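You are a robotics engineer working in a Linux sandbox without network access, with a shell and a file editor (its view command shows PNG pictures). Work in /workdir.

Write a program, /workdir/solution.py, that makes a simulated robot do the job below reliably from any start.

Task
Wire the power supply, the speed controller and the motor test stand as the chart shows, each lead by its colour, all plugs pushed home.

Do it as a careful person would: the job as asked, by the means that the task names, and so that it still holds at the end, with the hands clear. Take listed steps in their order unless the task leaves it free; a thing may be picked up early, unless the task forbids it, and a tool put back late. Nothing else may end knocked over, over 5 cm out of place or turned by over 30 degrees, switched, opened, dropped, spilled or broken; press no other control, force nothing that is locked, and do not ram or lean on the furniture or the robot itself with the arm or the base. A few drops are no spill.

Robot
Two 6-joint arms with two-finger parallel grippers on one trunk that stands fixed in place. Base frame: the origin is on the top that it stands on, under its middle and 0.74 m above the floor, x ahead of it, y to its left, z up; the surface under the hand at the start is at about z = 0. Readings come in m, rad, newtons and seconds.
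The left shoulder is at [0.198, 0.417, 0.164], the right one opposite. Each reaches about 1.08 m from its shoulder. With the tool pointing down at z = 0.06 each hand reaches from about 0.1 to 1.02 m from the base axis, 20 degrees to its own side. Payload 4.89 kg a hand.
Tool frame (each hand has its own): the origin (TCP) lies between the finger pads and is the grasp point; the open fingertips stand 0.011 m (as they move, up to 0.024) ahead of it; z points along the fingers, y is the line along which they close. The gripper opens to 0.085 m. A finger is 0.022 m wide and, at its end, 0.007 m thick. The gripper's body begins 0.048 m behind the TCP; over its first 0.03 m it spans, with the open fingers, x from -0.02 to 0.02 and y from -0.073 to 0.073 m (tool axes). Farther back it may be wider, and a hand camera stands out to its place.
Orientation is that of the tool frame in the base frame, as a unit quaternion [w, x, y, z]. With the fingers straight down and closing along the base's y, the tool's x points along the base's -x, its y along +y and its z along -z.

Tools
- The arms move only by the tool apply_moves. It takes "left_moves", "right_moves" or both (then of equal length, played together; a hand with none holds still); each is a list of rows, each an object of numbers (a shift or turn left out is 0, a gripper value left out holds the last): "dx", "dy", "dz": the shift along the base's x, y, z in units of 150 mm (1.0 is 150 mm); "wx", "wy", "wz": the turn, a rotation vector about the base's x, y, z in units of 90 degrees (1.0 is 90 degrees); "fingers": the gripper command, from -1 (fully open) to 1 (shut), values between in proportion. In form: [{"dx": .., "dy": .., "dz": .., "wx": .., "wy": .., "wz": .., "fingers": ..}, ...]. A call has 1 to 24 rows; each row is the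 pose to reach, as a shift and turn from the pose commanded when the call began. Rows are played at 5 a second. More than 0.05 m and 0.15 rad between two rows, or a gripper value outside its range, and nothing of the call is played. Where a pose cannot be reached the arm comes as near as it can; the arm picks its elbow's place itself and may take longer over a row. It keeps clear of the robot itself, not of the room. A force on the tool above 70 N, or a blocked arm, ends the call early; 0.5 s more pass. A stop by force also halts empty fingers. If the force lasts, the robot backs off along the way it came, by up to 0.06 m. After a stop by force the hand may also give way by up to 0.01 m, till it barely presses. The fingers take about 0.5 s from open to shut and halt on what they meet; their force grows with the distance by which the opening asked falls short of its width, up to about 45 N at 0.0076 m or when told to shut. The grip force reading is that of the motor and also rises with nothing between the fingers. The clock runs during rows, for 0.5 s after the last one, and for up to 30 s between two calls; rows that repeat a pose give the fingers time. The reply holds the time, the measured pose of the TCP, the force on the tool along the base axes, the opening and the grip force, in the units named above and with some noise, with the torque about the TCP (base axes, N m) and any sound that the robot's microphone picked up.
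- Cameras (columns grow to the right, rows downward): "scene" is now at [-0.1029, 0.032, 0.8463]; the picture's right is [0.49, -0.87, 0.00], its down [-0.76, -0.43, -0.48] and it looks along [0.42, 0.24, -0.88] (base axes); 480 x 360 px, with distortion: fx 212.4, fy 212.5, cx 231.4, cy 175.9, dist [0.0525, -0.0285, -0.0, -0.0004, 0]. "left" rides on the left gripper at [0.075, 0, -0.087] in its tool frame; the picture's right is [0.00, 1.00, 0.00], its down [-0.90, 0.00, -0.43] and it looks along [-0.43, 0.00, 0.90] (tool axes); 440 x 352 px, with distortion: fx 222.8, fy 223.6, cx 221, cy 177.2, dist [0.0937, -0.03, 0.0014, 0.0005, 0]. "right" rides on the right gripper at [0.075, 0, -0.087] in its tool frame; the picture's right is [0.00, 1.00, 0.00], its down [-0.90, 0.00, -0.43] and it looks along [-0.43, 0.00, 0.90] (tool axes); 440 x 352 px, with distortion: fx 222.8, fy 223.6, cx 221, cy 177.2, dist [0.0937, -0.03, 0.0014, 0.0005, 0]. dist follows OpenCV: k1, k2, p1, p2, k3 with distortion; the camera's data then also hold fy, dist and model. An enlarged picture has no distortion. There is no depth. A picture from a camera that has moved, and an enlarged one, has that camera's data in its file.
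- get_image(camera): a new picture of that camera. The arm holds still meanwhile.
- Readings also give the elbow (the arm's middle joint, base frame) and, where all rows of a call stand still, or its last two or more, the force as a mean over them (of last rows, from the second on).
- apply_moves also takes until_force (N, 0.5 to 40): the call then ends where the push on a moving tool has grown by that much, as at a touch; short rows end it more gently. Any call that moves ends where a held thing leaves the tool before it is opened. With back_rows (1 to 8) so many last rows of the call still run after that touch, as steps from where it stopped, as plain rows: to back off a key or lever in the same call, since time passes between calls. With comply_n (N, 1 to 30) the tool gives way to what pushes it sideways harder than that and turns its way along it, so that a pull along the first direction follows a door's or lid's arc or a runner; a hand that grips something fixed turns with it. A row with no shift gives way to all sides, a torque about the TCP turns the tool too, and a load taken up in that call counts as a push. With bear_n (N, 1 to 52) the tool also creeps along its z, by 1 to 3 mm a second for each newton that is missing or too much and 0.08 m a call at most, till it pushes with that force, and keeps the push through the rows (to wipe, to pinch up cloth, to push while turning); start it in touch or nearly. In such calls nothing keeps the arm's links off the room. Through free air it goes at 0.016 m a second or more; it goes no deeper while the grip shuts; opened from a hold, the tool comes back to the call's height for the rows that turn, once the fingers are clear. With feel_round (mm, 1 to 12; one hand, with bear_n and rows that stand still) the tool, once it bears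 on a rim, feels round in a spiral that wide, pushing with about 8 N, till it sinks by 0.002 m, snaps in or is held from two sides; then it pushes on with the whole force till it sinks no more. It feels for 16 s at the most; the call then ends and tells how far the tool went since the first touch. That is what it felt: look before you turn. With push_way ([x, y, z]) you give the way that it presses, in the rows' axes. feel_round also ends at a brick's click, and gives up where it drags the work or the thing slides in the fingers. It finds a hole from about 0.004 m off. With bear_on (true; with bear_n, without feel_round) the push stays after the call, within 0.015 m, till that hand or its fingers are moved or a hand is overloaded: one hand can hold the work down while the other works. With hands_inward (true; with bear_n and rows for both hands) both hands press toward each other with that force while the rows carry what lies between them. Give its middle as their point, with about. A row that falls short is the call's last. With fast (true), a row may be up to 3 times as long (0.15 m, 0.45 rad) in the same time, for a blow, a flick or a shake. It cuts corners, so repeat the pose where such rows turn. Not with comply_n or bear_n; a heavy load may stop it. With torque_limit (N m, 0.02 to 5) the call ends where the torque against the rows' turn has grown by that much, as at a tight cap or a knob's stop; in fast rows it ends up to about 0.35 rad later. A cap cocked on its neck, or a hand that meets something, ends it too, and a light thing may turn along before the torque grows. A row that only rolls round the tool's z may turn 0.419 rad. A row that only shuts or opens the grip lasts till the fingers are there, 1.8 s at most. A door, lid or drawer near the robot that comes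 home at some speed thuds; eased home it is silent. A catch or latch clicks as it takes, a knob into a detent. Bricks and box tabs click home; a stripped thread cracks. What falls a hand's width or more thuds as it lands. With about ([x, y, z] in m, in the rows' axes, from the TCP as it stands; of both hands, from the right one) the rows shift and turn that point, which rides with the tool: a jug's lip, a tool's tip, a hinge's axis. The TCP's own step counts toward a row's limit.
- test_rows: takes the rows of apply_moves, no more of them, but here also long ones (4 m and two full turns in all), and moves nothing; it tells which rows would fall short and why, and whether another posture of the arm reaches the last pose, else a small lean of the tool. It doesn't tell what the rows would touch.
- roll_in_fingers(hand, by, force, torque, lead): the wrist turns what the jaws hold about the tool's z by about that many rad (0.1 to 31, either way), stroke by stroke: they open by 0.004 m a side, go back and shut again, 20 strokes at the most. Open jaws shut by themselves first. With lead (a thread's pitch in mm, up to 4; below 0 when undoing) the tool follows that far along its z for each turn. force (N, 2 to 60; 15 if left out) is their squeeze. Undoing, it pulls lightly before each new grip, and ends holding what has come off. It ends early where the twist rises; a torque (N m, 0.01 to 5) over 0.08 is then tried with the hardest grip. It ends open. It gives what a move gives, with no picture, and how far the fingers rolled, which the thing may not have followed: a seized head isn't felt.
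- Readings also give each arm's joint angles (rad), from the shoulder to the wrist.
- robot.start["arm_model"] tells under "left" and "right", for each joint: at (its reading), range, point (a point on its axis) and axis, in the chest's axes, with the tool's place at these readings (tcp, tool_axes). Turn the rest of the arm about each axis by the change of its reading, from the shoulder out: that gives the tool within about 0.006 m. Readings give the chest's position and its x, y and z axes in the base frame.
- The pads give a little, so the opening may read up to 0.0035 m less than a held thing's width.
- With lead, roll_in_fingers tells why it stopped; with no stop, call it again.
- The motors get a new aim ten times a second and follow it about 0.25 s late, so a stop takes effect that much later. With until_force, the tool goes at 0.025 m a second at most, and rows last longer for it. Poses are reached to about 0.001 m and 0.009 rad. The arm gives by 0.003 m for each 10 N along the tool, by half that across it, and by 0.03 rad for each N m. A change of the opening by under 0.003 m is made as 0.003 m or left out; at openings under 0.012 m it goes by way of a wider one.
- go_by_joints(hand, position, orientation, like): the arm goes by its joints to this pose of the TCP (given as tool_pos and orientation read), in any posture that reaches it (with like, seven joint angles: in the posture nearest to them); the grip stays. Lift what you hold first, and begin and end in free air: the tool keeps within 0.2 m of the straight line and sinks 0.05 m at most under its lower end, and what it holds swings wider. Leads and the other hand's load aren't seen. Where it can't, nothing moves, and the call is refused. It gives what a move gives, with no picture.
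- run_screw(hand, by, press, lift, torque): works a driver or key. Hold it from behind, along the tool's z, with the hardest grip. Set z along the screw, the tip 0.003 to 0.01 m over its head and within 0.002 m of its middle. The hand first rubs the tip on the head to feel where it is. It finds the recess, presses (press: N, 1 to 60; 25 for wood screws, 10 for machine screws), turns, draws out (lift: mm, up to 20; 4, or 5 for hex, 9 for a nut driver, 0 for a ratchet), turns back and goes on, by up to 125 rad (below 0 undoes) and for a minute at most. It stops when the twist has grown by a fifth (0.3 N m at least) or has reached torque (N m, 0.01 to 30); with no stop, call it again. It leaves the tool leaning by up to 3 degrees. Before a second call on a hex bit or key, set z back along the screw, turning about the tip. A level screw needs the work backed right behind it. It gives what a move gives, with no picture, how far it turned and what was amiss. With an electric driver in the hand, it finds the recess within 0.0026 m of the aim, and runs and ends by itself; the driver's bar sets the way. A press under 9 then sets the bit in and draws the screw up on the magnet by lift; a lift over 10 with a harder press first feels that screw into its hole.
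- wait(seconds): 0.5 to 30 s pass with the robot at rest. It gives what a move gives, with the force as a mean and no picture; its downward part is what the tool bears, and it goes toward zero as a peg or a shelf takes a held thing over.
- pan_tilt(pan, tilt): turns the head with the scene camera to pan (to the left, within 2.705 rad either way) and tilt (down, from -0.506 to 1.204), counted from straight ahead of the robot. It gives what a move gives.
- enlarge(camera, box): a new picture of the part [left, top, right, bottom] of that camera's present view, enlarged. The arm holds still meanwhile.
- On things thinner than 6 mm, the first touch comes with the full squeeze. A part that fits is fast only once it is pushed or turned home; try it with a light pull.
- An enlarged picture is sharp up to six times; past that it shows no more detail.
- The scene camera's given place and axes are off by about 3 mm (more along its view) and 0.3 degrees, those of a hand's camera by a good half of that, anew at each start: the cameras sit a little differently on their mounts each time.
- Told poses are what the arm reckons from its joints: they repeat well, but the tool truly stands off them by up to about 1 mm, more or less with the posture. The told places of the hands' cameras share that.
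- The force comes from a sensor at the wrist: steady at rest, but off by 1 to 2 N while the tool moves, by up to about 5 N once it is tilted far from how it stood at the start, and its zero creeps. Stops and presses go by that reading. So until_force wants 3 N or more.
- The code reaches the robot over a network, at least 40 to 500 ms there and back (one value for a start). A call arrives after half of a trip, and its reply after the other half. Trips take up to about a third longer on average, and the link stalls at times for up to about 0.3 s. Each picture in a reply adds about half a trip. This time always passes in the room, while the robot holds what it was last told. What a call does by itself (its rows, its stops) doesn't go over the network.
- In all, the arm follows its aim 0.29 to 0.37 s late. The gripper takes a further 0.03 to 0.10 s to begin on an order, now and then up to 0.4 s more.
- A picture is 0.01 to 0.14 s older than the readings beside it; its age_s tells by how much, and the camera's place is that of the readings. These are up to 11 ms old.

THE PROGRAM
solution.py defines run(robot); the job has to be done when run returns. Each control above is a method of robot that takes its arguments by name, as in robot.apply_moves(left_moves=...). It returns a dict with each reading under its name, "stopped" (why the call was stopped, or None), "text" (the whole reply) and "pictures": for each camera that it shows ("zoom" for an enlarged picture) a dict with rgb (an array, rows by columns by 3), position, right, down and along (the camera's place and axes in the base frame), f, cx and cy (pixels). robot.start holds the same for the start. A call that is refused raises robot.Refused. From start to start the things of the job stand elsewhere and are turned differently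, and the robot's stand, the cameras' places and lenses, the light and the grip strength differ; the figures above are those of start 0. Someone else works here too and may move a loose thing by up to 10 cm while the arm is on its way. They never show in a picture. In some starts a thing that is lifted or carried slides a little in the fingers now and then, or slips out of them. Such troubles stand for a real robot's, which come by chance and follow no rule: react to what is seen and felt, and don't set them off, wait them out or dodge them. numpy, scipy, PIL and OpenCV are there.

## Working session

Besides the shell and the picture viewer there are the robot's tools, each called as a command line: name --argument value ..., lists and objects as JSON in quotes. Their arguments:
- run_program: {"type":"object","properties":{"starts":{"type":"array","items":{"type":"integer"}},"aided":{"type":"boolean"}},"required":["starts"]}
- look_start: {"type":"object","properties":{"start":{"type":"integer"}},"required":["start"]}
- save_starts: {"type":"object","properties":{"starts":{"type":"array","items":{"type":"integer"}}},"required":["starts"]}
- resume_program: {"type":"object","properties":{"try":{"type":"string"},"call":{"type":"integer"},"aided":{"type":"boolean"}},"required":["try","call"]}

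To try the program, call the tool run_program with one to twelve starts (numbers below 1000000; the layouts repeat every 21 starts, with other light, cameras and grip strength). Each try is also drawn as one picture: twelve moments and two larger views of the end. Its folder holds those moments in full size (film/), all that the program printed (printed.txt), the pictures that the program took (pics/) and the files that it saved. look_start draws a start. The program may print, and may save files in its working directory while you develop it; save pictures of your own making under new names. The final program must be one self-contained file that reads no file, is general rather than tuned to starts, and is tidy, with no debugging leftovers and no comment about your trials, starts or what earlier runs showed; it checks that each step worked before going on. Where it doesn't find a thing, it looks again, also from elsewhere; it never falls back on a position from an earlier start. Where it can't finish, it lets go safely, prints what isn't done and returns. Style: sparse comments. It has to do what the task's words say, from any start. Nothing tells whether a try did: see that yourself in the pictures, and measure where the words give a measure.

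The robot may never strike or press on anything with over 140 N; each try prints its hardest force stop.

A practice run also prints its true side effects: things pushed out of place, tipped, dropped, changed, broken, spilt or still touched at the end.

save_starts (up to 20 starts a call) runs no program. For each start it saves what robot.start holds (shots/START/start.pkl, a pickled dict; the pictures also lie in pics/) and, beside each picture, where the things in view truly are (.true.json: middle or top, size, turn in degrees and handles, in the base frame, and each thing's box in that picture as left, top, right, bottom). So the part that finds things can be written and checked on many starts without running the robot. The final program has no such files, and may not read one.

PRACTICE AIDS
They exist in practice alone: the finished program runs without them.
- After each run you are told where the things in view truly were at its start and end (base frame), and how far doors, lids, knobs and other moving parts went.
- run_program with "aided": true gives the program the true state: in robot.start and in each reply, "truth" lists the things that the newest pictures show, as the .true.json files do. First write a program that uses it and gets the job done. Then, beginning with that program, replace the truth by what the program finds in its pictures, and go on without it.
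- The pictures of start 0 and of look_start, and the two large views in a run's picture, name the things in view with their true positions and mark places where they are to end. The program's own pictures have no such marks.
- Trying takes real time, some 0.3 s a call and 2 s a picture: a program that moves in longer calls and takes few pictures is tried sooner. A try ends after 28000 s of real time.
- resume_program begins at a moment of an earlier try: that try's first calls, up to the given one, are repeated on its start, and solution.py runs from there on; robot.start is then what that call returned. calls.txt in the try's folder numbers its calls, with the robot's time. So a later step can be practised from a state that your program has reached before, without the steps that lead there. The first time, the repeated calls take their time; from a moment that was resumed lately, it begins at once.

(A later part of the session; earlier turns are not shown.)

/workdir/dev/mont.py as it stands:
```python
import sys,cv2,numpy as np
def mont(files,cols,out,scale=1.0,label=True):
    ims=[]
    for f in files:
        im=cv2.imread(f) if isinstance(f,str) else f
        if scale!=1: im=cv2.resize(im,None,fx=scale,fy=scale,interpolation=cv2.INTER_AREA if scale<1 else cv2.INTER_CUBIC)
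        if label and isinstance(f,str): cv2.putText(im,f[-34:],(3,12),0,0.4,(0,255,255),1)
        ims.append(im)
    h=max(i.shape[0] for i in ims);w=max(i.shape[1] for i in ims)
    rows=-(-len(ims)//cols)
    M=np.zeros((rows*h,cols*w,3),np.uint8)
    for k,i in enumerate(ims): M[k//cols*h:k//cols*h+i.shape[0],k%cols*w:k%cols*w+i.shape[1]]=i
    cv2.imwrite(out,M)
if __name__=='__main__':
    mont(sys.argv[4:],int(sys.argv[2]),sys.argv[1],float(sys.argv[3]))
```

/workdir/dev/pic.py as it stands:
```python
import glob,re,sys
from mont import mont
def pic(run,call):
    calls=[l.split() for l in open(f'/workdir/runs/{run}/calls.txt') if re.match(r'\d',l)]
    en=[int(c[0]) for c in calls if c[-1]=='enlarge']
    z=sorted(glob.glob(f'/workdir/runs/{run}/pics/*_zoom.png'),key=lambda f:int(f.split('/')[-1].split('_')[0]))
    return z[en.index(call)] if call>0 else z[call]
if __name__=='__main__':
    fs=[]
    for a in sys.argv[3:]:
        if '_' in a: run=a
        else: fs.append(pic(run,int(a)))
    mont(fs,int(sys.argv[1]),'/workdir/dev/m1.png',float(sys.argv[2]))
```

run_program --starts '[126,127,128,129,130,131,132,134,141,143,136,140]' --aided false

```text
start 126: the program ran to its end; ended at 1052 s after 350 calls; force stops 0; side effects: none; picture: runs/042_start126/film.png
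truly, at the start (base frame, m): red test lead middle [0.369, 0.221, 0.005]; red banana plug middle [0.386, 0.062, 0.006], turned -14.0 degrees; black test lead middle [0.33, 0.615, 0.003]; black banana plug middle [0.334, 0.789, 0.006], turned 0.0 degrees; yellow test lead middle [0.299, 0.137, 0.003]; yellow banana plug middle [0.299, -0.037, 0.006], turned 179.0 degrees; blue test lead middle [0.374, 0.374, 0.003]; blue banana plug middle [0.375, 0.548, 0.006], turned -1.0 degrees; blue banana plug middle [0.405, 0.208, 0.006], turned -153.0 degrees; white test lead middle [0.401, 0.516, 0.003]; white banana plug middle [0.387, 0.689, 0.006], turned 7.0 degrees; white banana plug middle [0.415, 0.342, 0.006], turned 153.0 degrees; retract box middle [0.255, 1.005, 0.016], turned -90.0 degrees; receiver box middle [0.205, 1.12, 0.012], turned -90.0 degrees; spinner box middle [0.115, 1.12, 0.021], turned -90.0 degrees; wheel box middle [0.295, 1.12, 0.015], turned -90.0 degrees
truly, at the end (base frame, m): yellow test lead middle [0.221, 0.298, 0.089]; yellow banana plug middle [0.225, 0.166, 0.046], turned -172.0 degrees; blue test lead middle [0.24, 0.272, 0.08]; blue banana plug middle [0.225, 0.21, 0.046], turned 156.0 degrees; blue banana plug middle [0.225, 0.385, 0.046], turned 58.0 degrees; white test lead middle [0.223, 0.248, 0.089]; white banana plug middle [0.225, 0.12, 0.046], turned -117.0 degrees; white banana plug middle [0.225, 0.34, 0.046], turned -23.0 degrees; wiring chart middle [0.567, 0.489, 0.133], turned -91.0 degrees
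Trying again: the blue plug is not where it should be

start 127: the program ran to its end; ended at 926 s after 307 calls; force stops 0; side effects: none; picture: runs/042_start127/film.png
truly, at the start (base frame, m): red test lead middle [0.412, 0.046, 0.003]; red banana plug middle [0.432, 0.218, 0.006], turned -6.0 degrees; red banana plug middle [0.391, -0.127, 0.006], turned -4.0 degrees; black test lead middle [0.311, 0.558, 0.003]; black banana plug middle [0.317, 0.732, 0.006], turned 0.0 degrees; black banana plug middle [0.307, 0.384, 0.006], turned 1.0 degrees; yellow test lead middle [0.333, 0.13, 0.003]; yellow banana plug middle [0.329, 0.304, 0.006], turned 2.0 degrees; yellow banana plug middle [0.337, -0.044, 0.006], turned 177.0 degrees; blue test lead middle [0.398, 0.249, 0.003]; blue banana plug middle [0.393, 0.423, 0.006], turned 3.0 degrees; blue banana plug middle [0.404, 0.076, 0.006], turned 4.0 degrees; white test lead middle [0.361, 0.545, 0.003]; white banana plug middle [0.361, 0.719, 0.006], turned 2.0 degrees; white banana plug middle [0.363, 0.371, 0.006], turned 3.0 degrees; wiring chart middle [0.596, 0.27, 0.133], turned -89.0 degrees
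truly, at the end (base frame, m): red test lead middle [0.221, 0.528, 0.083]; red banana plug middle [0.225, 0.63, 0.07], turned 9.0 degrees; yellow test lead middle [0.228, 0.206, 0.083]; yellow banana plug middle [0.225, 0.065, 0.046], turned -132.0 degrees; yellow banana plug middle [0.225, 0.33, 0.046], turned -4.0 degrees; blue test lead middle [0.183, 0.182, 0.079]; blue banana plug middle [0.225, 0.285, 0.046], turned -52.0 degrees; blue banana plug middle [0.225, 0.11, 0.046], turned 4.0 degrees; white test lead middle [0.214, 0.143, 0.091]; white banana plug middle [0.225, 0.02, 0.046], turned -80.0 degrees; white banana plug middle [0.225, 0.24, 0.046], turned 13.0 degrees; wiring chart middle [0.596, 0.27, 0.133], turned -89.0 degrees

start 128: the program ran to its end; ended at 1003 s after 316 calls; force stops 0; side effects: none; picture: runs/042_start128/film.png
truly, at the start (base frame, m): red test lead middle [0.324, 0.011, 0.003]; red banana plug middle [0.365, 0.181, 0.006], turned -15.0 degrees; red banana plug middle [0.274, -0.156, 0.006], turned -23.0 degrees; black test lead middle [0.291, 0.596, 0.003]; black banana plug middle [0.28, 0.769, 0.006], turned 5.0 degrees; black banana plug middle [0.302, 0.422, 0.006], turned 6.0 degrees; yellow test lead middle [0.244, 0.183, 0.02]; yellow banana plug middle [0.296, 0.341, 0.006], turned 178.0 degrees; yellow banana plug middle [0.127, 0.075, 0.008], turned -54.0 degrees; blue test lead middle [0.415, 0.279, 0.003]; blue banana plug middle [0.418, 0.453, 0.006], turned 1.0 degrees; blue banana plug middle [0.412, 0.105, 0.006], turned 1.0 degrees; white test lead middle [0.339, 0.588, 0.003]; white banana plug middle [0.339, 0.762, 0.006], turned 2.0 degrees; white banana plug middle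 [0.34, 0.414, 0.006], turned 3.0 degrees; wiring chart middle [0.56, 0.26, 0.133], turned -84.0 degrees
truly, at the end (base frame, m): red test lead middle [0.215, 0.519, 0.1]; black test lead middle [0.221, 0.468, 0.106]; black banana plug middle [0.225, 0.395, 0.046], turned 11.0 degrees; yellow test lead middle [0.228, 0.203, 0.081]; yellow banana plug middle [0.225, 0.33, 0.046], turned 48.0 degrees; yellow banana plug middle [0.225, 0.065, 0.046], turned 133.0 degrees; blue test lead middle [0.183, 0.181, 0.083]; blue banana plug middle [0.225, 0.285, 0.046], turned -70.0 degrees; blue banana plug middle [0.225, 0.11, 0.046], turned 10.0 degrees; white test lead middle [0.203, 0.138, 0.094]; white banana plug middle [0.225, 0.02, 0.046], turned -71.0 degrees; white banana plug middle [0.225, 0.24, 0.046], turned 13.0 degrees; wiring chart middle [0.56, 0.26, 0.133], turned -84.0 degrees

start 129: the program ran to its end; ended at 961 s after 312 calls; force stops 0; side effects: none; picture: runs/042_start129/film.png
truly, at the start (base frame, m): red test lead middle [0.405, 0.114, 0.003]; red banana plug middle [0.363, 0.283, 0.006], turned 11.0 degrees; red banana plug middle [0.448, -0.054, 0.006], turned -167.0 degrees; black test lead middle [0.298, 0.591, 0.003]; black banana plug middle [0.289, 0.764, 0.006], turned 4.0 degrees; black banana plug middle [0.307, 0.417, 0.006], turned 5.0 degrees; yellow test lead middle [0.301, 0.137, 0.003]; yellow banana plug middle [0.298, 0.311, 0.006], turned 2.0 degrees; yellow banana plug middle [0.304, -0.037, 0.006], turned 177.0 degrees; blue test lead middle [0.403, 0.381, 0.003]; blue banana plug middle [0.391, 0.217, 0.006], turned 18.0 degrees; white test lead middle [0.399, 0.574, 0.003]; white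 banana plug middle [0.422, 0.747, 0.006], turned -6.0 degrees; white banana plug middle [0.381, 0.402, 0.006], turned -2.0 degrees; wiring chart middle [0.556, 0.287, 0.133], turned -98.0 degrees; retract box middle [0.255, 0.955, 0.016], turned -90.0 degrees
truly, at the end (base frame, m): red test lead middle [0.193, 0.593, 0.084]; red banana plug middle [0.225, 0.68, 0.07], turned -2.0 degrees; yellow test lead middle [0.228, 0.256, 0.082]; yellow banana plug middle [0.225, 0.115, 0.046], turned 41.0 degrees; blue test lead middle [0.22, 0.275, 0.083]; blue banana plug middle [0.225, 0.16, 0.046], turned -136.0 degrees; blue banana plug middle [0.225, 0.335, 0.046], turned -12.0 degrees; white test lead middle [0.218, 0.187, 0.103]; white banana plug middle [0.225, 0.07, 0.046], turned -122.0 degrees; white banana plug middle [0.225, 0.29, 0.046], turned -30.0 degrees; wiring chart middle [0.556, 0.287, 0.133], turned -98.0 degrees

start 130: the program ran to its end; ended at 900 s after 327 calls; force stops 0; side effects: none; picture: runs/042_start130/film.png
truly, at the start (base frame, m): red test lead middle [0.415, 0.159, 0.003]; red banana plug middle [0.415, 0.332, 0.006], turned 1.0 degrees; red banana plug middle [0.414, -0.015, 0.006], turned 120.0 degrees; black test lead middle [0.377, 0.62, 0.003]; black banana plug middle [0.428, 0.786, 0.006], turned -15.0 degrees; black banana plug middle [0.327, 0.453, 0.006], turned -14.0 degrees; yellow test lead middle [0.324, 0.158, 0.003]; yellow banana plug middle [0.331, 0.332, 0.006], turned -1.0 degrees; yellow banana plug middle [0.317, -0.016, 0.006], turned 173.0 degrees; blue test lead middle [0.396, 0.364, 0.003]; blue banana plug middle [0.382, 0.536, 0.006], turned 11.0 degrees; blue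 banana plug middle [0.406, 0.191, 0.006], turned 82.0 degrees; white test lead middle [0.376, 0.619, 0.003]; white banana plug middle [0.385, 0.792, 0.006], turned -2.0 degrees; white banana plug middle [0.368, 0.445, 0.006], turned -1.0 degrees; retract box middle [0.255, 1.005, 0.016], turned -90.0 degrees
truly, at the end (base frame, m): red test lead middle [0.209, 0.632, 0.087]; red banana plug middle [0.225, 0.73, 0.07], turned 37.0 degrees; red banana plug middle [0.225, 0.54, 0.046], turned 2.0 degrees; yellow test lead middle [0.225, 0.302, 0.093]; yellow banana plug middle [0.225, 0.165, 0.046], turned 26.0 degrees; blue test lead middle [0.218, 0.281, 0.098]; blue banana plug middle [0.225, 0.21, 0.046], turned 3.0 degrees; white test lead middle [0.221, 0.247, 0.092]; white banana plug middle [0.225, 0.12, 0.046], turned -121.0 degrees; wiring chart middle [0.55, 0.339, 0.133], turned -95.0 degrees

start 131: the program ran to its end; ended at 1056 s after 327 calls; force stops 0; side effects: none; picture: runs/042_start131/film.png
truly, at the start (base frame, m): red test lead middle [0.377, 0.148, 0.003]; red banana plug middle [0.374, 0.321, 0.006], turned 2.0 degrees; red banana plug middle [0.38, -0.026, 0.006], turned 4.0 degrees; black test lead middle [0.287, 0.639, 0.003]; black banana plug middle [0.273, 0.813, 0.006], turned 6.0 degrees; yellow test lead middle [0.324, 0.197, 0.003]; yellow banana plug middle [0.337, 0.023, 0.006], turned 180.0 degrees; blue test lead middle [0.399, 0.372, 0.003]; blue banana plug middle [0.399, 0.547, 0.006], turned 2.0 degrees; blue banana plug middle [0.4, 0.199, 0.006], turned 2.0 degrees; white test lead middle [0.405, 0.595, 0.003]; white banana plug middle [0.437, 0.766, 0.006], turned -9.0 degrees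; retract box middle [0.255, 1.005, 0.016], turned -90.0 degrees; wheel box middle [0.295, 1.12, 0.015], turned -90.0 degrees; receiver box middle [0.205, 1.12, 0.012], turned -90.0 degrees; wiring chart middle [0.572, 0.304, 0.133], turned -103.0 degrees
truly, at the end (base frame, m): yellow test lead middle [0.229, 0.309, 0.079]; yellow banana plug middle [0.225, 0.165, 0.046], turned 44.0 degrees; blue test lead middle [0.21, 0.318, 0.075]; blue banana plug middle [0.225, 0.385, 0.046], turned 177.0 degrees; blue banana plug middle [0.225, 0.21, 0.046], turned 41.0 degrees; white test lead middle [0.214, 0.244, 0.09]; white banana plug middle [0.225, 0.12, 0.046], turned 84.0 degrees; wiring chart middle [0.572, 0.304, 0.133], turned -103.0 degrees

start 132: the program ran to its end; ended at 930 s after 327 calls; force stops 0; side effects: none; picture: runs/042_start132/film.png
truly, at the start (base frame, m): red test lead middle [0.394, 0.181, 0.003]; red banana plug middle [0.363, 0.352, 0.006], turned 11.0 degrees; red banana plug middle [0.423, 0.01, 0.006], turned 13.0 degrees; black test lead middle [0.312, 0.649, 0.003]; black banana plug middle [0.32, 0.823, 0.006], turned -1.0 degrees; yellow test lead middle [0.314, 0.191, 0.003]; yellow banana plug middle [0.321, 0.365, 0.006], turned -1.0 degrees; yellow banana plug middle [0.306, 0.017, 0.006], turned 173.0 degrees; blue test lead middle [0.399, 0.433, 0.003]; blue banana plug middle [0.399, 0.608, 0.006], turned 1.0 degrees; blue banana plug middle [0.405, 0.26, 0.006], turned 4.0 degrees; white test lead middle [0.4, 0.645, 0.003]; white banana plug middle [0.43, 0.817, 0.006], turned -8.0 degrees; retract box middle [0.255, 1.005, 0.016], turned -90.0 degrees; wiring chart middle [0.579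, 0.31, 0.133], turned -77.0 degrees; receiver box middle [0.205, 1.12, 0.012], turned -90.0 degrees
truly, at the end (base frame, m): red test lead middle [0.187, 0.636, 0.081]; red banana plug middle [0.225, 0.73, 0.07], turned 9.0 degrees; yellow test lead middle [0.228, 0.296, 0.082]; yellow banana plug middle [0.225, 0.165, 0.046], turned 179.0 degrees; blue test lead middle [0.235, 0.28, 0.078]; blue banana plug middle [0.225, 0.385, 0.046], turned 158.0 degrees; blue banana plug middle [0.225, 0.21, 0.046], turned 7.0 degrees; white test lead middle [0.218, 0.249, 0.087]; white banana plug middle [0.225, 0.12, 0.046], turned -109.0 degrees; wiring chart middle [0.579, 0.31, 0.133], turned -77.0 degrees

start 134: the program ran to its end; ended at 902 s after 283 calls; force stops 0; side effects: none; picture: runs/042_start134/film.png
truly, at the start (base frame, m): red test lead middle [0.405, -0.195, 0.003]; red banana plug middle [0.431, -0.023, 0.006], turned -7.0 degrees; red banana plug middle [0.378, -0.367, 0.006], turned -6.0 degrees; black test lead middle [0.298, 0.26, 0.003]; black banana plug middle [0.296, 0.434, 0.006], turned 2.0 degrees; black banana plug middle [0.3, 0.087, 0.006], turned 3.0 degrees; yellow test lead middle [0.333, -0.21, 0.003]; yellow banana plug middle [0.37, -0.04, 0.006], turned -11.0 degrees; blue test lead middle [0.408, 0.044, 0.003]; blue banana plug middle [0.412, 0.218, 0.006], turned 1.0 degrees; blue banana plug middle [0.405, -0.13, 0.006], turned 1.0 degrees; white test lead middle [0.332, 0.157, 0.003]; white banana plug middle [0.357, 0.329, 0.006], turned -7.0 degrees; white banana plug middle [0.307, -0.015, 0.006], turned -6.0 degrees; wiring chart middle [0.603, 0.123, 0.133], turned -85.0 degrees
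truly, at the end (base frame, m): red test lead middle [0.209, 0.232, 0.081]; red banana plug middle [0.225, 0.33, 0.07], turned 76.0 degrees; red banana plug middle [0.225, 0.14, 0.046], turned -5.0 degrees; black test lead middle [0.185, 0.177, 0.08]; black banana plug middle [0.225, 0.28, 0.07], turned -126.0 degrees; black banana plug middle [0.225, 0.095, 0.046], turned 10.0 degrees; yellow test lead middle [0.225, -0.105, 0.089]; yellow banana plug middle [0.225, -0.235, 0.046], turned 180.0 degrees; yellow banana plug middle [0.225, 0.03, 0.046], turned 135.0 degrees; blue test lead middle [0.212, -0.081, 0.08]; blue banana plug middle [0.225, -0.015, 0.046], turned 180.0 degrees; blue banana plug middle [0.225, -0.19, 0.046], turned 81.0 degrees; white test lead middle [0.219, -0.158, 0.088]; white banana plug middle [0.225, -0.06, 0.046], turned -176.0 degrees; white banana plug middle [0.225, -0.28, 0.046], turned -179.0 degrees; wiring chart middle [0.603, 0.123, 0.133], turned -85.0 degrees

start 141: the program ran to its end; ended at 961 s after 311 calls; force stops 0; side effects: none; picture: runs/042_start141/film.png
truly, at the start (base frame, m): red test lead middle [0.394, 0.055, 0.003]; red banana plug middle [0.356, 0.225, 0.006], turned 14.0 degrees; red banana plug middle [0.432, -0.115, 0.006], turned 16.0 degrees; black test lead middle [0.316, 0.581, 0.003]; black banana plug middle [0.328, 0.755, 0.006], turned -3.0 degrees; black banana plug middle [0.303, 0.407, 0.006], turned -2.0 degrees; yellow test lead middle [0.316, 0.128, 0.003]; yellow banana plug middle [0.312, 0.302, 0.006], turned 2.0 degrees; yellow banana plug middle [0.32, -0.046, 0.006], turned 177.0 degrees; blue test lead middle [0.405, 0.263, 0.003]; blue banana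 plug middle [0.406, 0.437, 0.006], turned 1.0 degrees; blue banana plug middle [0.404, 0.089, 0.006], turned 2.0 degrees; white test lead middle [0.387, 0.497, 0.003]; white banana plug middle [0.389, 0.671, 0.006], turned 1.0 degrees; white banana plug middle [0.386, 0.323, 0.006], turned 2.0 degrees; wiring chart middle [0.548, 0.291, 0.133], turned -85.0 degrees
truly, at the end (base frame, m): red test lead middle [0.223, 0.52, 0.09]; red banana plug middle [0.225, 0.44, 0.046], turned -177.0 degrees; red banana plug middle [0.225, 0.63, 0.07], turned -80.0 degrees; black test lead middle [0.243, 0.467, 0.117]; black banana plug middle [0.225, 0.395, 0.046], turned -176.0 degrees; black banana plug middle [0.225, 0.58, 0.07], turned 27.0 degrees; yellow test lead middle [0.228, 0.206, 0.082]; yellow banana plug middle [0.225, 0.33, 0.046], turned 166.0 degrees; yellow banana plug middle [0.225, 0.065, 0.046], turned 49.0 degrees; blue test lead middle [0.183, 0.181, 0.091]; blue banana plug middle [0.225, 0.285, 0.046], turned -88.0 degrees; blue banana plug middle [0.225, 0.11, 0.046], turned 8.0 degrees; white test lead middle [0.204, 0.14, 0.098]; white banana plug middle [0.225, 0.02, 0.046], turned -113.0 degrees; white banana plug middle [0.225, 0.24, 0.046], turned 19.0 degrees; wiring chart middle [0.548, 0.291, 0.133], turned -85.0 degrees

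start 143: the program ran to its end; ended at 855 s after 287 calls; force stops 0; side effects: none; picture: runs/042_start143/film.png
truly, at the start (base frame, m): red test lead middle [0.369, 0.012, 0.003]; red banana plug middle [0.354, 0.185, 0.006], turned 6.0 degrees; red banana plug middle [0.384, -0.162, 0.006], turned 8.0 degrees; black test lead middle [0.306, 0.474, 0.003]; black banana plug middle [0.298, 0.648, 0.006], turned 4.0 degrees; black banana plug middle [0.315, 0.3, 0.006], turned 5.0 degrees; yellow test lead middle [0.302, 0.059, 0.003]; yellow banana plug middle [0.298, 0.233, 0.006], turned 2.0 degrees; yellow banana plug middle [0.305, -0.115, 0.006], turned 177.0 degrees; blue test lead middle [0.392, 0.335, 0.003]; blue banana plug middle [0.397, 0.509, 0.006], turned 0.0 degrees; blue banana plug middle [0.388, 0.161, 0.006], turned 3.0 degrees; white test lead middle [0.383, 0.466, 0.004]; white banana plug middle [0.361, 0.639, 0.006], turned 119.0 degrees; white banana plug middle [0.433, 0.303, 0.006], turned -2.0 degrees; wiring chart middle [0.57, 0.288, 0.133], turned -79.0 degrees
truly, at the end (base frame, m): red test lead middle [0.217, 0.479, 0.082]; red banana plug middle [0.225, 0.58, 0.07], turned -11.0 degrees; red banana plug middle [0.225, 0.39, 0.046], turned 16.0 degrees; black test lead middle [0.218, 0.433, 0.091]; black banana plug middle [0.225, 0.53, 0.07], turned 62.0 degrees; black banana plug middle [0.225, 0.345, 0.046], turned 1.0 degrees; yellow test lead middle [0.217, 0.142, 0.092]; yellow banana plug middle [0.225, 0.015, 0.046], turned 173.0 degrees; yellow banana plug middle [0.225, 0.28, 0.046], turned 149.0 degrees; blue test lead middle [0.182, 0.132, 0.081]; blue banana plug middle [0.225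, 0.235, 0.046], turned -106.0 degrees; blue banana plug middle [0.225, 0.06, 0.046], turned 9.0 degrees; white test lead middle [0.204, 0.089, 0.092]; white banana plug middle [0.225, -0.03, 0.046], turned -93.0 degrees; white banana plug middle [0.225, 0.19, 0.046], turned 5.0 degrees; wiring chart middle [0.57, 0.288, 0.133], turned -79.0 degrees

start 136: the program ran to its end; ended at 764 s after 277 calls; force stops 0; side effects: none; picture: runs/042_start136/film.png
truly, at the start (base frame, m): red test lead middle [0.449, 0.034, 0.003]; red banana plug middle [0.429, 0.206, 0.006], turned 8.0 degrees; red banana plug middle [0.469, -0.139, 0.006], turned 10.0 degrees; black test lead middle [0.4, 0.467, 0.003]; black banana plug middle [0.467, 0.624, 0.006], turned -13.0 degrees; black banana plug middle [0.326, 0.313, 0.006], turned 8.0 degrees; yellow test lead middle [0.32, 0.056, 0.003]; yellow banana plug middle [0.316, 0.23, 0.006], turned 2.0 degrees; yellow banana plug middle [0.323, -0.118, 0.006], turned 177.0 degrees; blue test lead middle [0.434, 0.276, 0.003]; blue banana plug middle [0.444, 0.45, 0.006], turned -1.0 degrees; blue banana plug middle [0.424, 0.103, 0.006], turned 4.0 degrees; white test lead middle [0.34, 0.487, 0.005]; white banana plug middle [0.348, 0.658, 0.006], turned 170.0 degrees; white banana plug middle [0.363, 0.314, 0.006], turned 9.0 degrees; wiring chart middle [0.595, 0.314, 0.133], turned -82.0 degrees
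truly, at the end (base frame, m): red test lead middle [0.227, 0.472, 0.09]; red banana plug middle [0.225, 0.58, 0.07], turned 81.0 degrees; red banana plug middle [0.225, 0.39, 0.046], turned 10.0 degrees; black test lead middle [0.212, 0.43, 0.089]; black banana plug middle [0.225, 0.53, 0.07], turned 43.0 degrees; black banana plug middle [0.225, 0.345, 0.046], turned -9.0 degrees; yellow test lead middle [0.216, 0.143, 0.092]; yellow banana plug middle [0.225, 0.015, 0.046], turned 169.0 degrees; yellow banana plug middle [0.225, 0.28, 0.046], turned 166.0 degrees; blue test lead middle [0.182, 0.134, 0.076]; blue banana plug middle [0.225, 0.235, 0.046], turned -101.0 degrees; blue banana plug middle [0.225, 0.06, 0.046], turned 9.0 degrees; white test lead middle [0.217, 0.091, 0.084]; white banana plug middle [0.225, -0.03, 0.046], turned -177.0 degrees; white banana plug middle [0.225, 0.19, 0.046], turned -171.0 degrees; wiring chart middle [0.595, 0.314, 0.133], turned -82.0 degrees

start 140: the program ran to its end; ended at 1675 s after 561 calls; force stops 1, the hardest at 70 N; side effects: none; picture: runs/042_start140/film.png
truly, at the start (base frame, m): red test lead middle [0.358, 0.18, 0.003]; red banana plug middle [0.365, 0.354, 0.006], turned -1.0 degrees; red banana plug middle [0.35, 0.006, 0.006], turned 1.0 degrees; black test lead middle [0.305, 0.676, 0.003]; black banana plug middle [0.283, 0.848, 0.006], turned 9.0 degrees; yellow test lead middle [0.308, 0.18, 0.003]; yellow banana plug middle [0.313, 0.354, 0.006], turned -1.0 degrees; yellow banana plug middle [0.301, 0.006, 0.006], turned 174.0 degrees; blue test lead middle [0.415, 0.456, 0.003]; blue banana plug middle [0.442, 0.628, 0.006], turned -7.0 degrees;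 blue banana plug middle [0.388, 0.285, 0.006], turned -7.0 degrees; white test lead middle [0.381, 0.609, 0.003]; white banana plug middle [0.396, 0.782, 0.006], turned -3.0 degrees; wiring chart middle [0.547, 0.298, 0.133], turned -89.0 degrees; retract box middle [0.255, 1.005, 0.016], turned -90.0 degrees; wheel box middle [0.295, 1.12, 0.015], turned -90.0 degrees
truly, at the end (base frame, m): yellow test lead middle [0.233, 0.297, 0.092]; yellow banana plug middle [0.225, 0.165, 0.046], turned -180.0 degrees; blue test lead middle [0.231, 0.284, 0.07]; blue banana plug middle [0.225, 0.385, 0.046], turned 173.0 degrees; blue banana plug middle [0.225, 0.21, 0.046], turned 13.0 degrees; white test lead middle [0.232, 0.226, 0.087]; white banana plug middle [0.225, 0.12, 0.046], turned 106.0 degrees; white banana plug middle [0.225, 0.34, 0.046], turned -147.0 degrees; wiring chart middle [0.547, 0.298, 0.133], turned -89.0 degrees
Trying again: the white plug does not go home in C
Trying again: the white plug is not where it should be
Trying again: the white plug does not go home in C
Trying again: the white plug is not where it should be
```

```bash
cd /workdir/dev; python3 pic.py 6 .62 $(for s in 126 127 128 129 130 131; do echo 042_start$s -3 -2 -1; done); cp m1.png m2.png; python3 pic.py 6 .62 $(for s in 132 134 141 143 136 140; do echo 042_start$s -3 -2 -1; done); ls ../runs/042_start140; head -c 1500 ../runs/042_start140/calls.txt
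```

```text
calls.txt
film
film.png
pics
printed.txt
solution.py
1 2.0 s apply_moves
2 6.7 s apply_moves
3 11.4 s apply_moves
4 11.8 s get_image
5 14.7 s apply_moves
6 15.1 s get_image
7 15.9 s enlarge
8 16.4 s get_image
9 20.4 s apply_moves
10 20.7 s enlarge
11 23.9 s apply_moves
12 24.2 s enlarge
13 27.2 s apply_moves
14 27.6 s enlarge
15 30.1 s apply_moves
16 30.4 s enlarge
17 34.1 s apply_moves
18 34.4 s enlarge
19 38.0 s apply_moves
20 38.4 s enlarge
21 43.3 s apply_moves
22 43.7 s enlarge
23 45.6 s apply_moves
24 48.2 s apply_moves
25 50.5 s apply_moves
26 66.1 s apply_moves
27 71.2 s apply_moves
28 76.2 s apply_moves
29 80.5 s apply_moves
30 84.7 s apply_moves
31 85.1 s enlarge
32 87.9 s apply_moves
33 89.9 s apply_moves
34 92.0 s apply_moves
35 94.0 s apply_moves
36 96.1 s apply_moves
37 98.1 s apply_moves
38 100.2 s apply_moves
39 101.8 s apply_moves
40 104.8 s apply_moves
41 107.3 s apply_moves
42 109.3 s apply_moves
43 111.4 s apply_moves
44 116.2 s apply_moves
45 121.3 s apply_moves
46 121.7 s enlarge
47 123.7 s apply_moves
48 126.3 s apply_moves
49 128.9 s apply_moves
50 131.1 s apply_moves
51 147.5 s apply_moves
52 162.0 s apply_moves
53 162.3 s enlarge
54 165.3 s apply_moves
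55 167.3 s apply_moves
56 169.3 s apply_moves
57 171.3 s apply_moves
58 173.3 s apply_moves
59 175.3 s apply_moves
60 177.4 s apply_moves
61 179.8 s apply_moves
62 181.5 s apply_moves
63 184.1 s apply_moves
64 186.7 s apply_moves
65 188.7 s apply_moves
66 191.2 s apply_moves
67 196.0 s apply_moves
68 199.9 s apply_moves
69 203.7 s apply_moves
70 204.0 s 
```

View /workdir/dev/m2.png

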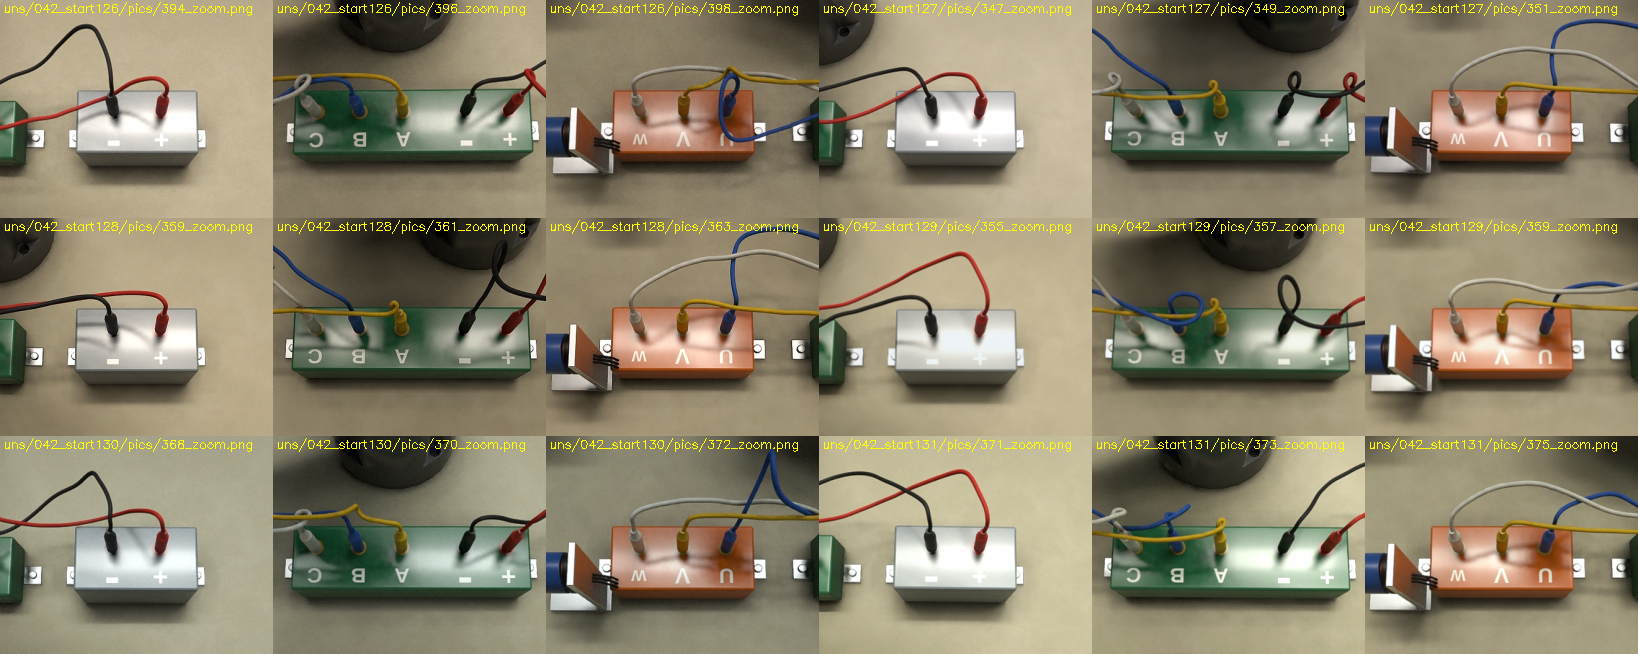

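View /workdir/dev/m1.png

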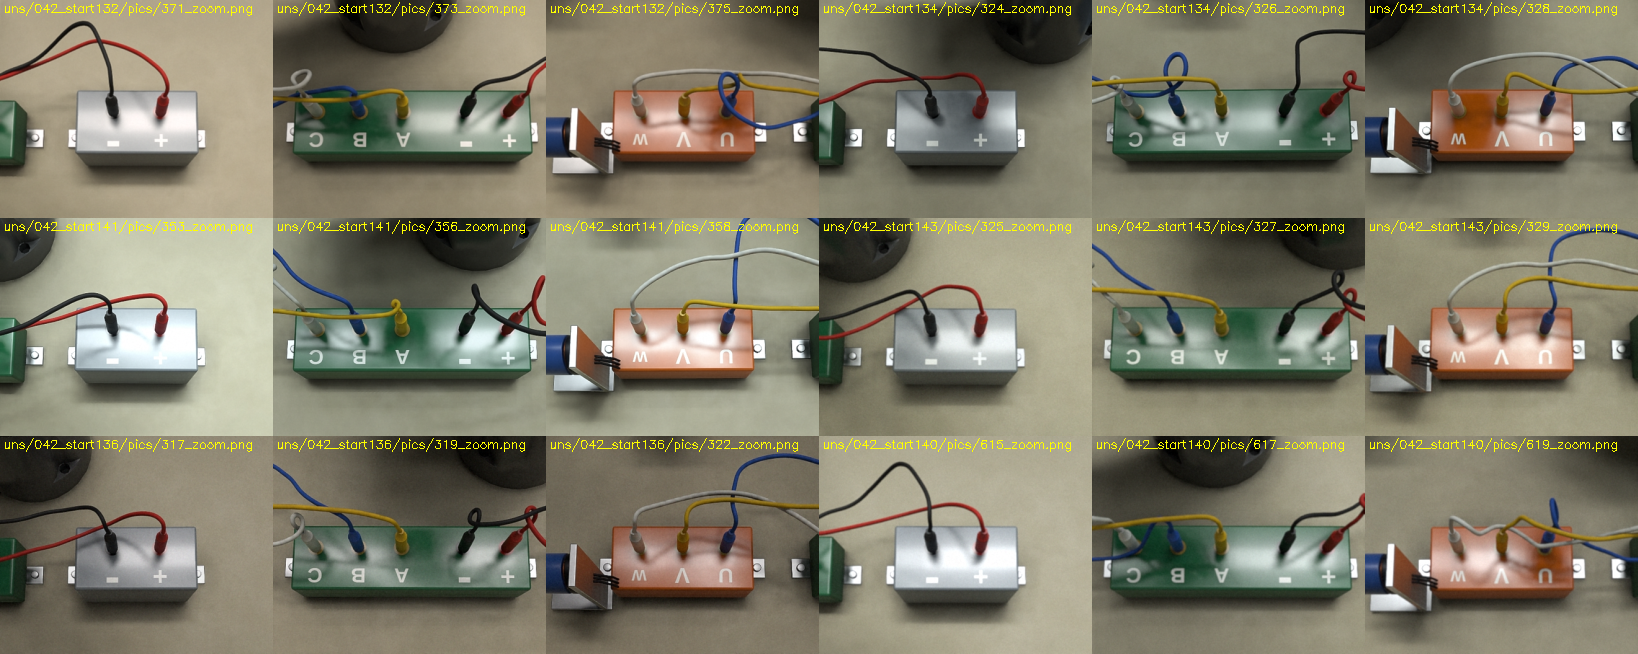

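```bash
cd /workdir/dev; cat pic.py; ls ../runs/042_start140/pics | grep zoom.png | tr '\n' ' '; echo; grep -n "enlarge" ../runs/042_start140/calls.txt | awk '{print $1,$2}' | cut -d: -f2 | tr '\n' ';'
```

```text
import glob,re,sys
from mont import mont
def pic(run,call):
    calls=[l.split() for l in open(f'/workdir/runs/{run}/calls.txt') if re.match(r'\d',l)]
    en=[int(c[0]) for c in calls if c[-1]=='enlarge']
    z=sorted(glob.glob(f'/workdir/runs/{run}/pics/*_zoom.png'),key=lambda f:int(f.split('/')[-1].split('_')[0]))
    return z[en.index(call)] if call>0 else z[call]
if __name__=='__main__':
    fs=[]
    for a in sys.argv[3:]:
        if '_' in a: run=a
        else: fs.append(pic(run,int(a)))
    mont(fs,int(sys.argv[1]),'/workdir/dev/m1.png',float(sys.argv[2]))
009_zoom.png 013_zoom.png 015_zoom.png 018_zoom.png 020_zoom.png 023_zoom.png 025_zoom.png 028_zoom.png 042_zoom.png 062_zoom.png 073_zoom.png 094_zoom.png 096_zoom.png 098_zoom.png 101_zoom.png 111_zoom.png 113_zoom.png 116_zoom.png 118_zoom.png 143_zoom.png 146_zoom.png 157_zoom.png 159_zoom.png 168_zoom.png 187_zoom.png 190_zoom.png 192_zoom.png 194_zoom.png 204_zoom.png 222_zoom.png 224_zoom.png 226_zoom.png 236_zoom.png 244_zoom.png 263_zoom.png 266_zoom.png 268_zoom.png 270_zoom.png 279_zoom.png 301_zoom.png 303_zoom.png 331_zoom.png 333_zoom.png 335_zoom.png 337_zoom.png 339_zoom.png 349_zoom.png 371_zoom.png 373_zoom.png 375_zoom.png 377_zoom.png 388_zoom.png 410_zoom.png 412_zoom.png 441_zoom.png 443_zoom.png 446_zoom.png 448_zoom.png 450_zoom.png 459_zoom.png 477_zoom.png 479_zoom.png 481_zoom.png 483_zoom.png 485_zoom.png 496_zoom.png 503_zoom.png 508_zoom.png 533_zoom.png 535_zoom.png 548_zoom.png 550_zoom.png 552_zoom.png 554_zoom.png 563_zoom.png 579_zoom.png 582_zoom.png 591_zoom.png 599_zoom.png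 615_zoom.png 617_zoom.png 619_zoom.png 
7 15.9;10 20.7;12 24.2;14 27.6;16 30.4;18 34.4;20 38.4;22 43.7;31 85.1;46 121.7;53 162.3;70 204.0;72 208.0;74 212.2;76 217.1;84 253.4;86 263.8;88 273.6;90 284.0;112 334.8;114 344.1;124 368.6;126 371.4;133 412.8;151 455.9;153 459.7;155 463.8;157 468.4;166 509.9;182 552.0;184 558.0;186 560.6;195 587.8;202 628.3;220 680.5;222 684.3;224 688.1;226 693.0;234 729.0;255 777.0;257 787.3;283 860.7;285 864.3;287 867.9;289 871.2;291 876.4;300 918.6;321 970.2;323 974.9;325 978.9;327 982.9;337 1026.0;358 1075.0;360 1085.3;388 1161.9;390 1165.4;392 1169.0;394 1172.7;396 1177.1;405 1218.5;422 1263.2;424 1268.0;426 1271.8;428 1275.9;430 1281.6;440 1315.1;447 1350.3;452 1360.7;476 1417.2;478 1427.6;490 1457.8;492 1461.5;494 1465.3;496 1470.1;504 1512.7;520 1554.1;523 1562.1;532 1588.5;539 1623.8;555 1662.7;557 1666.1;559 1669.5;
```

View /workdir/runs/042_start140/film.png

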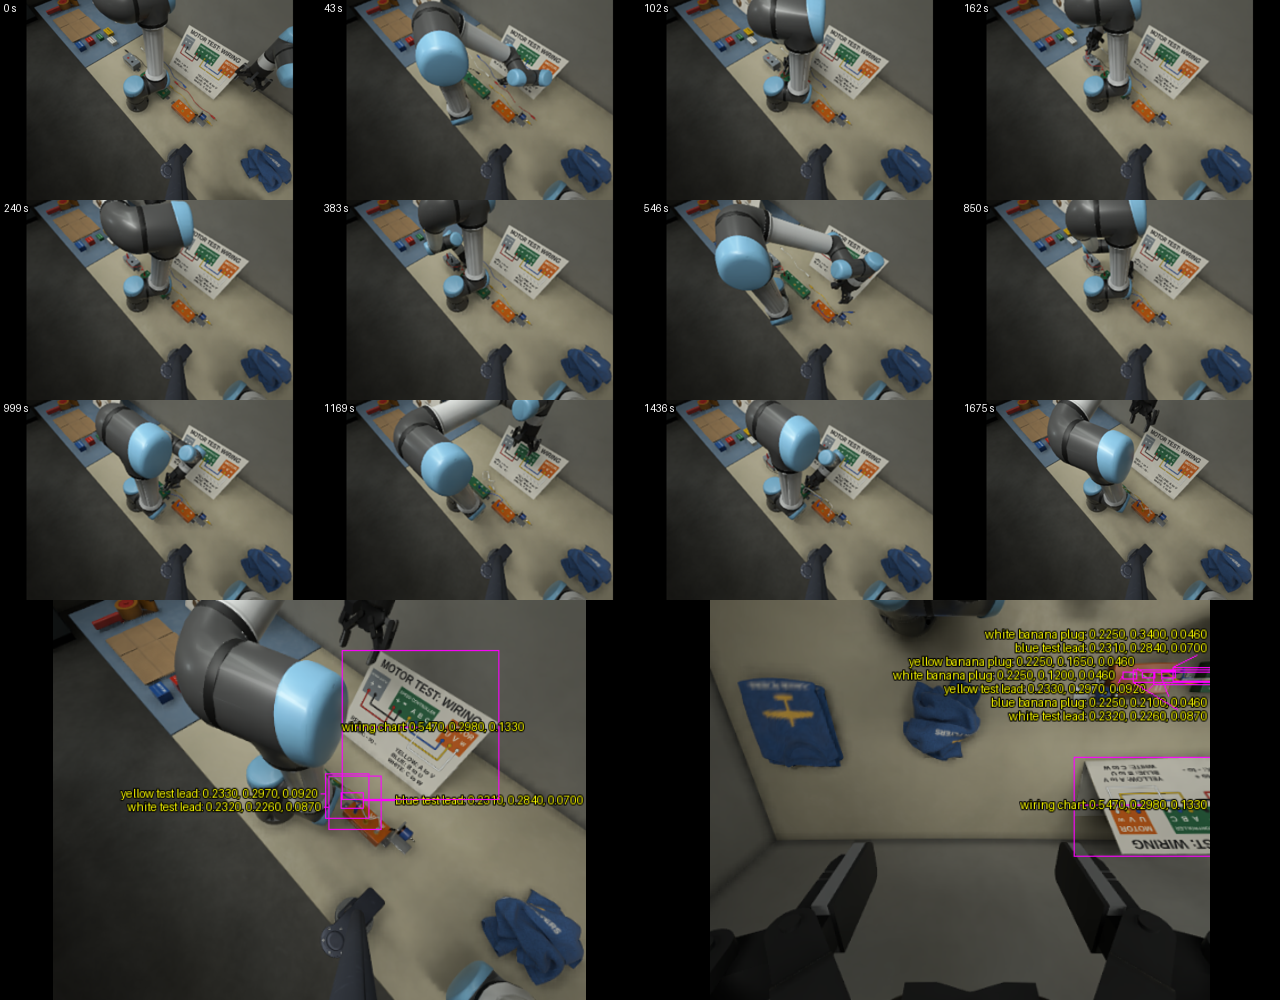

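```bash
cd /workdir/dev; python3 pic.py 4 .9 042_start140 202 234 255 257 291 300 337 358 360 396 405 430 447 452 476 478
```

```text
(no output)
```

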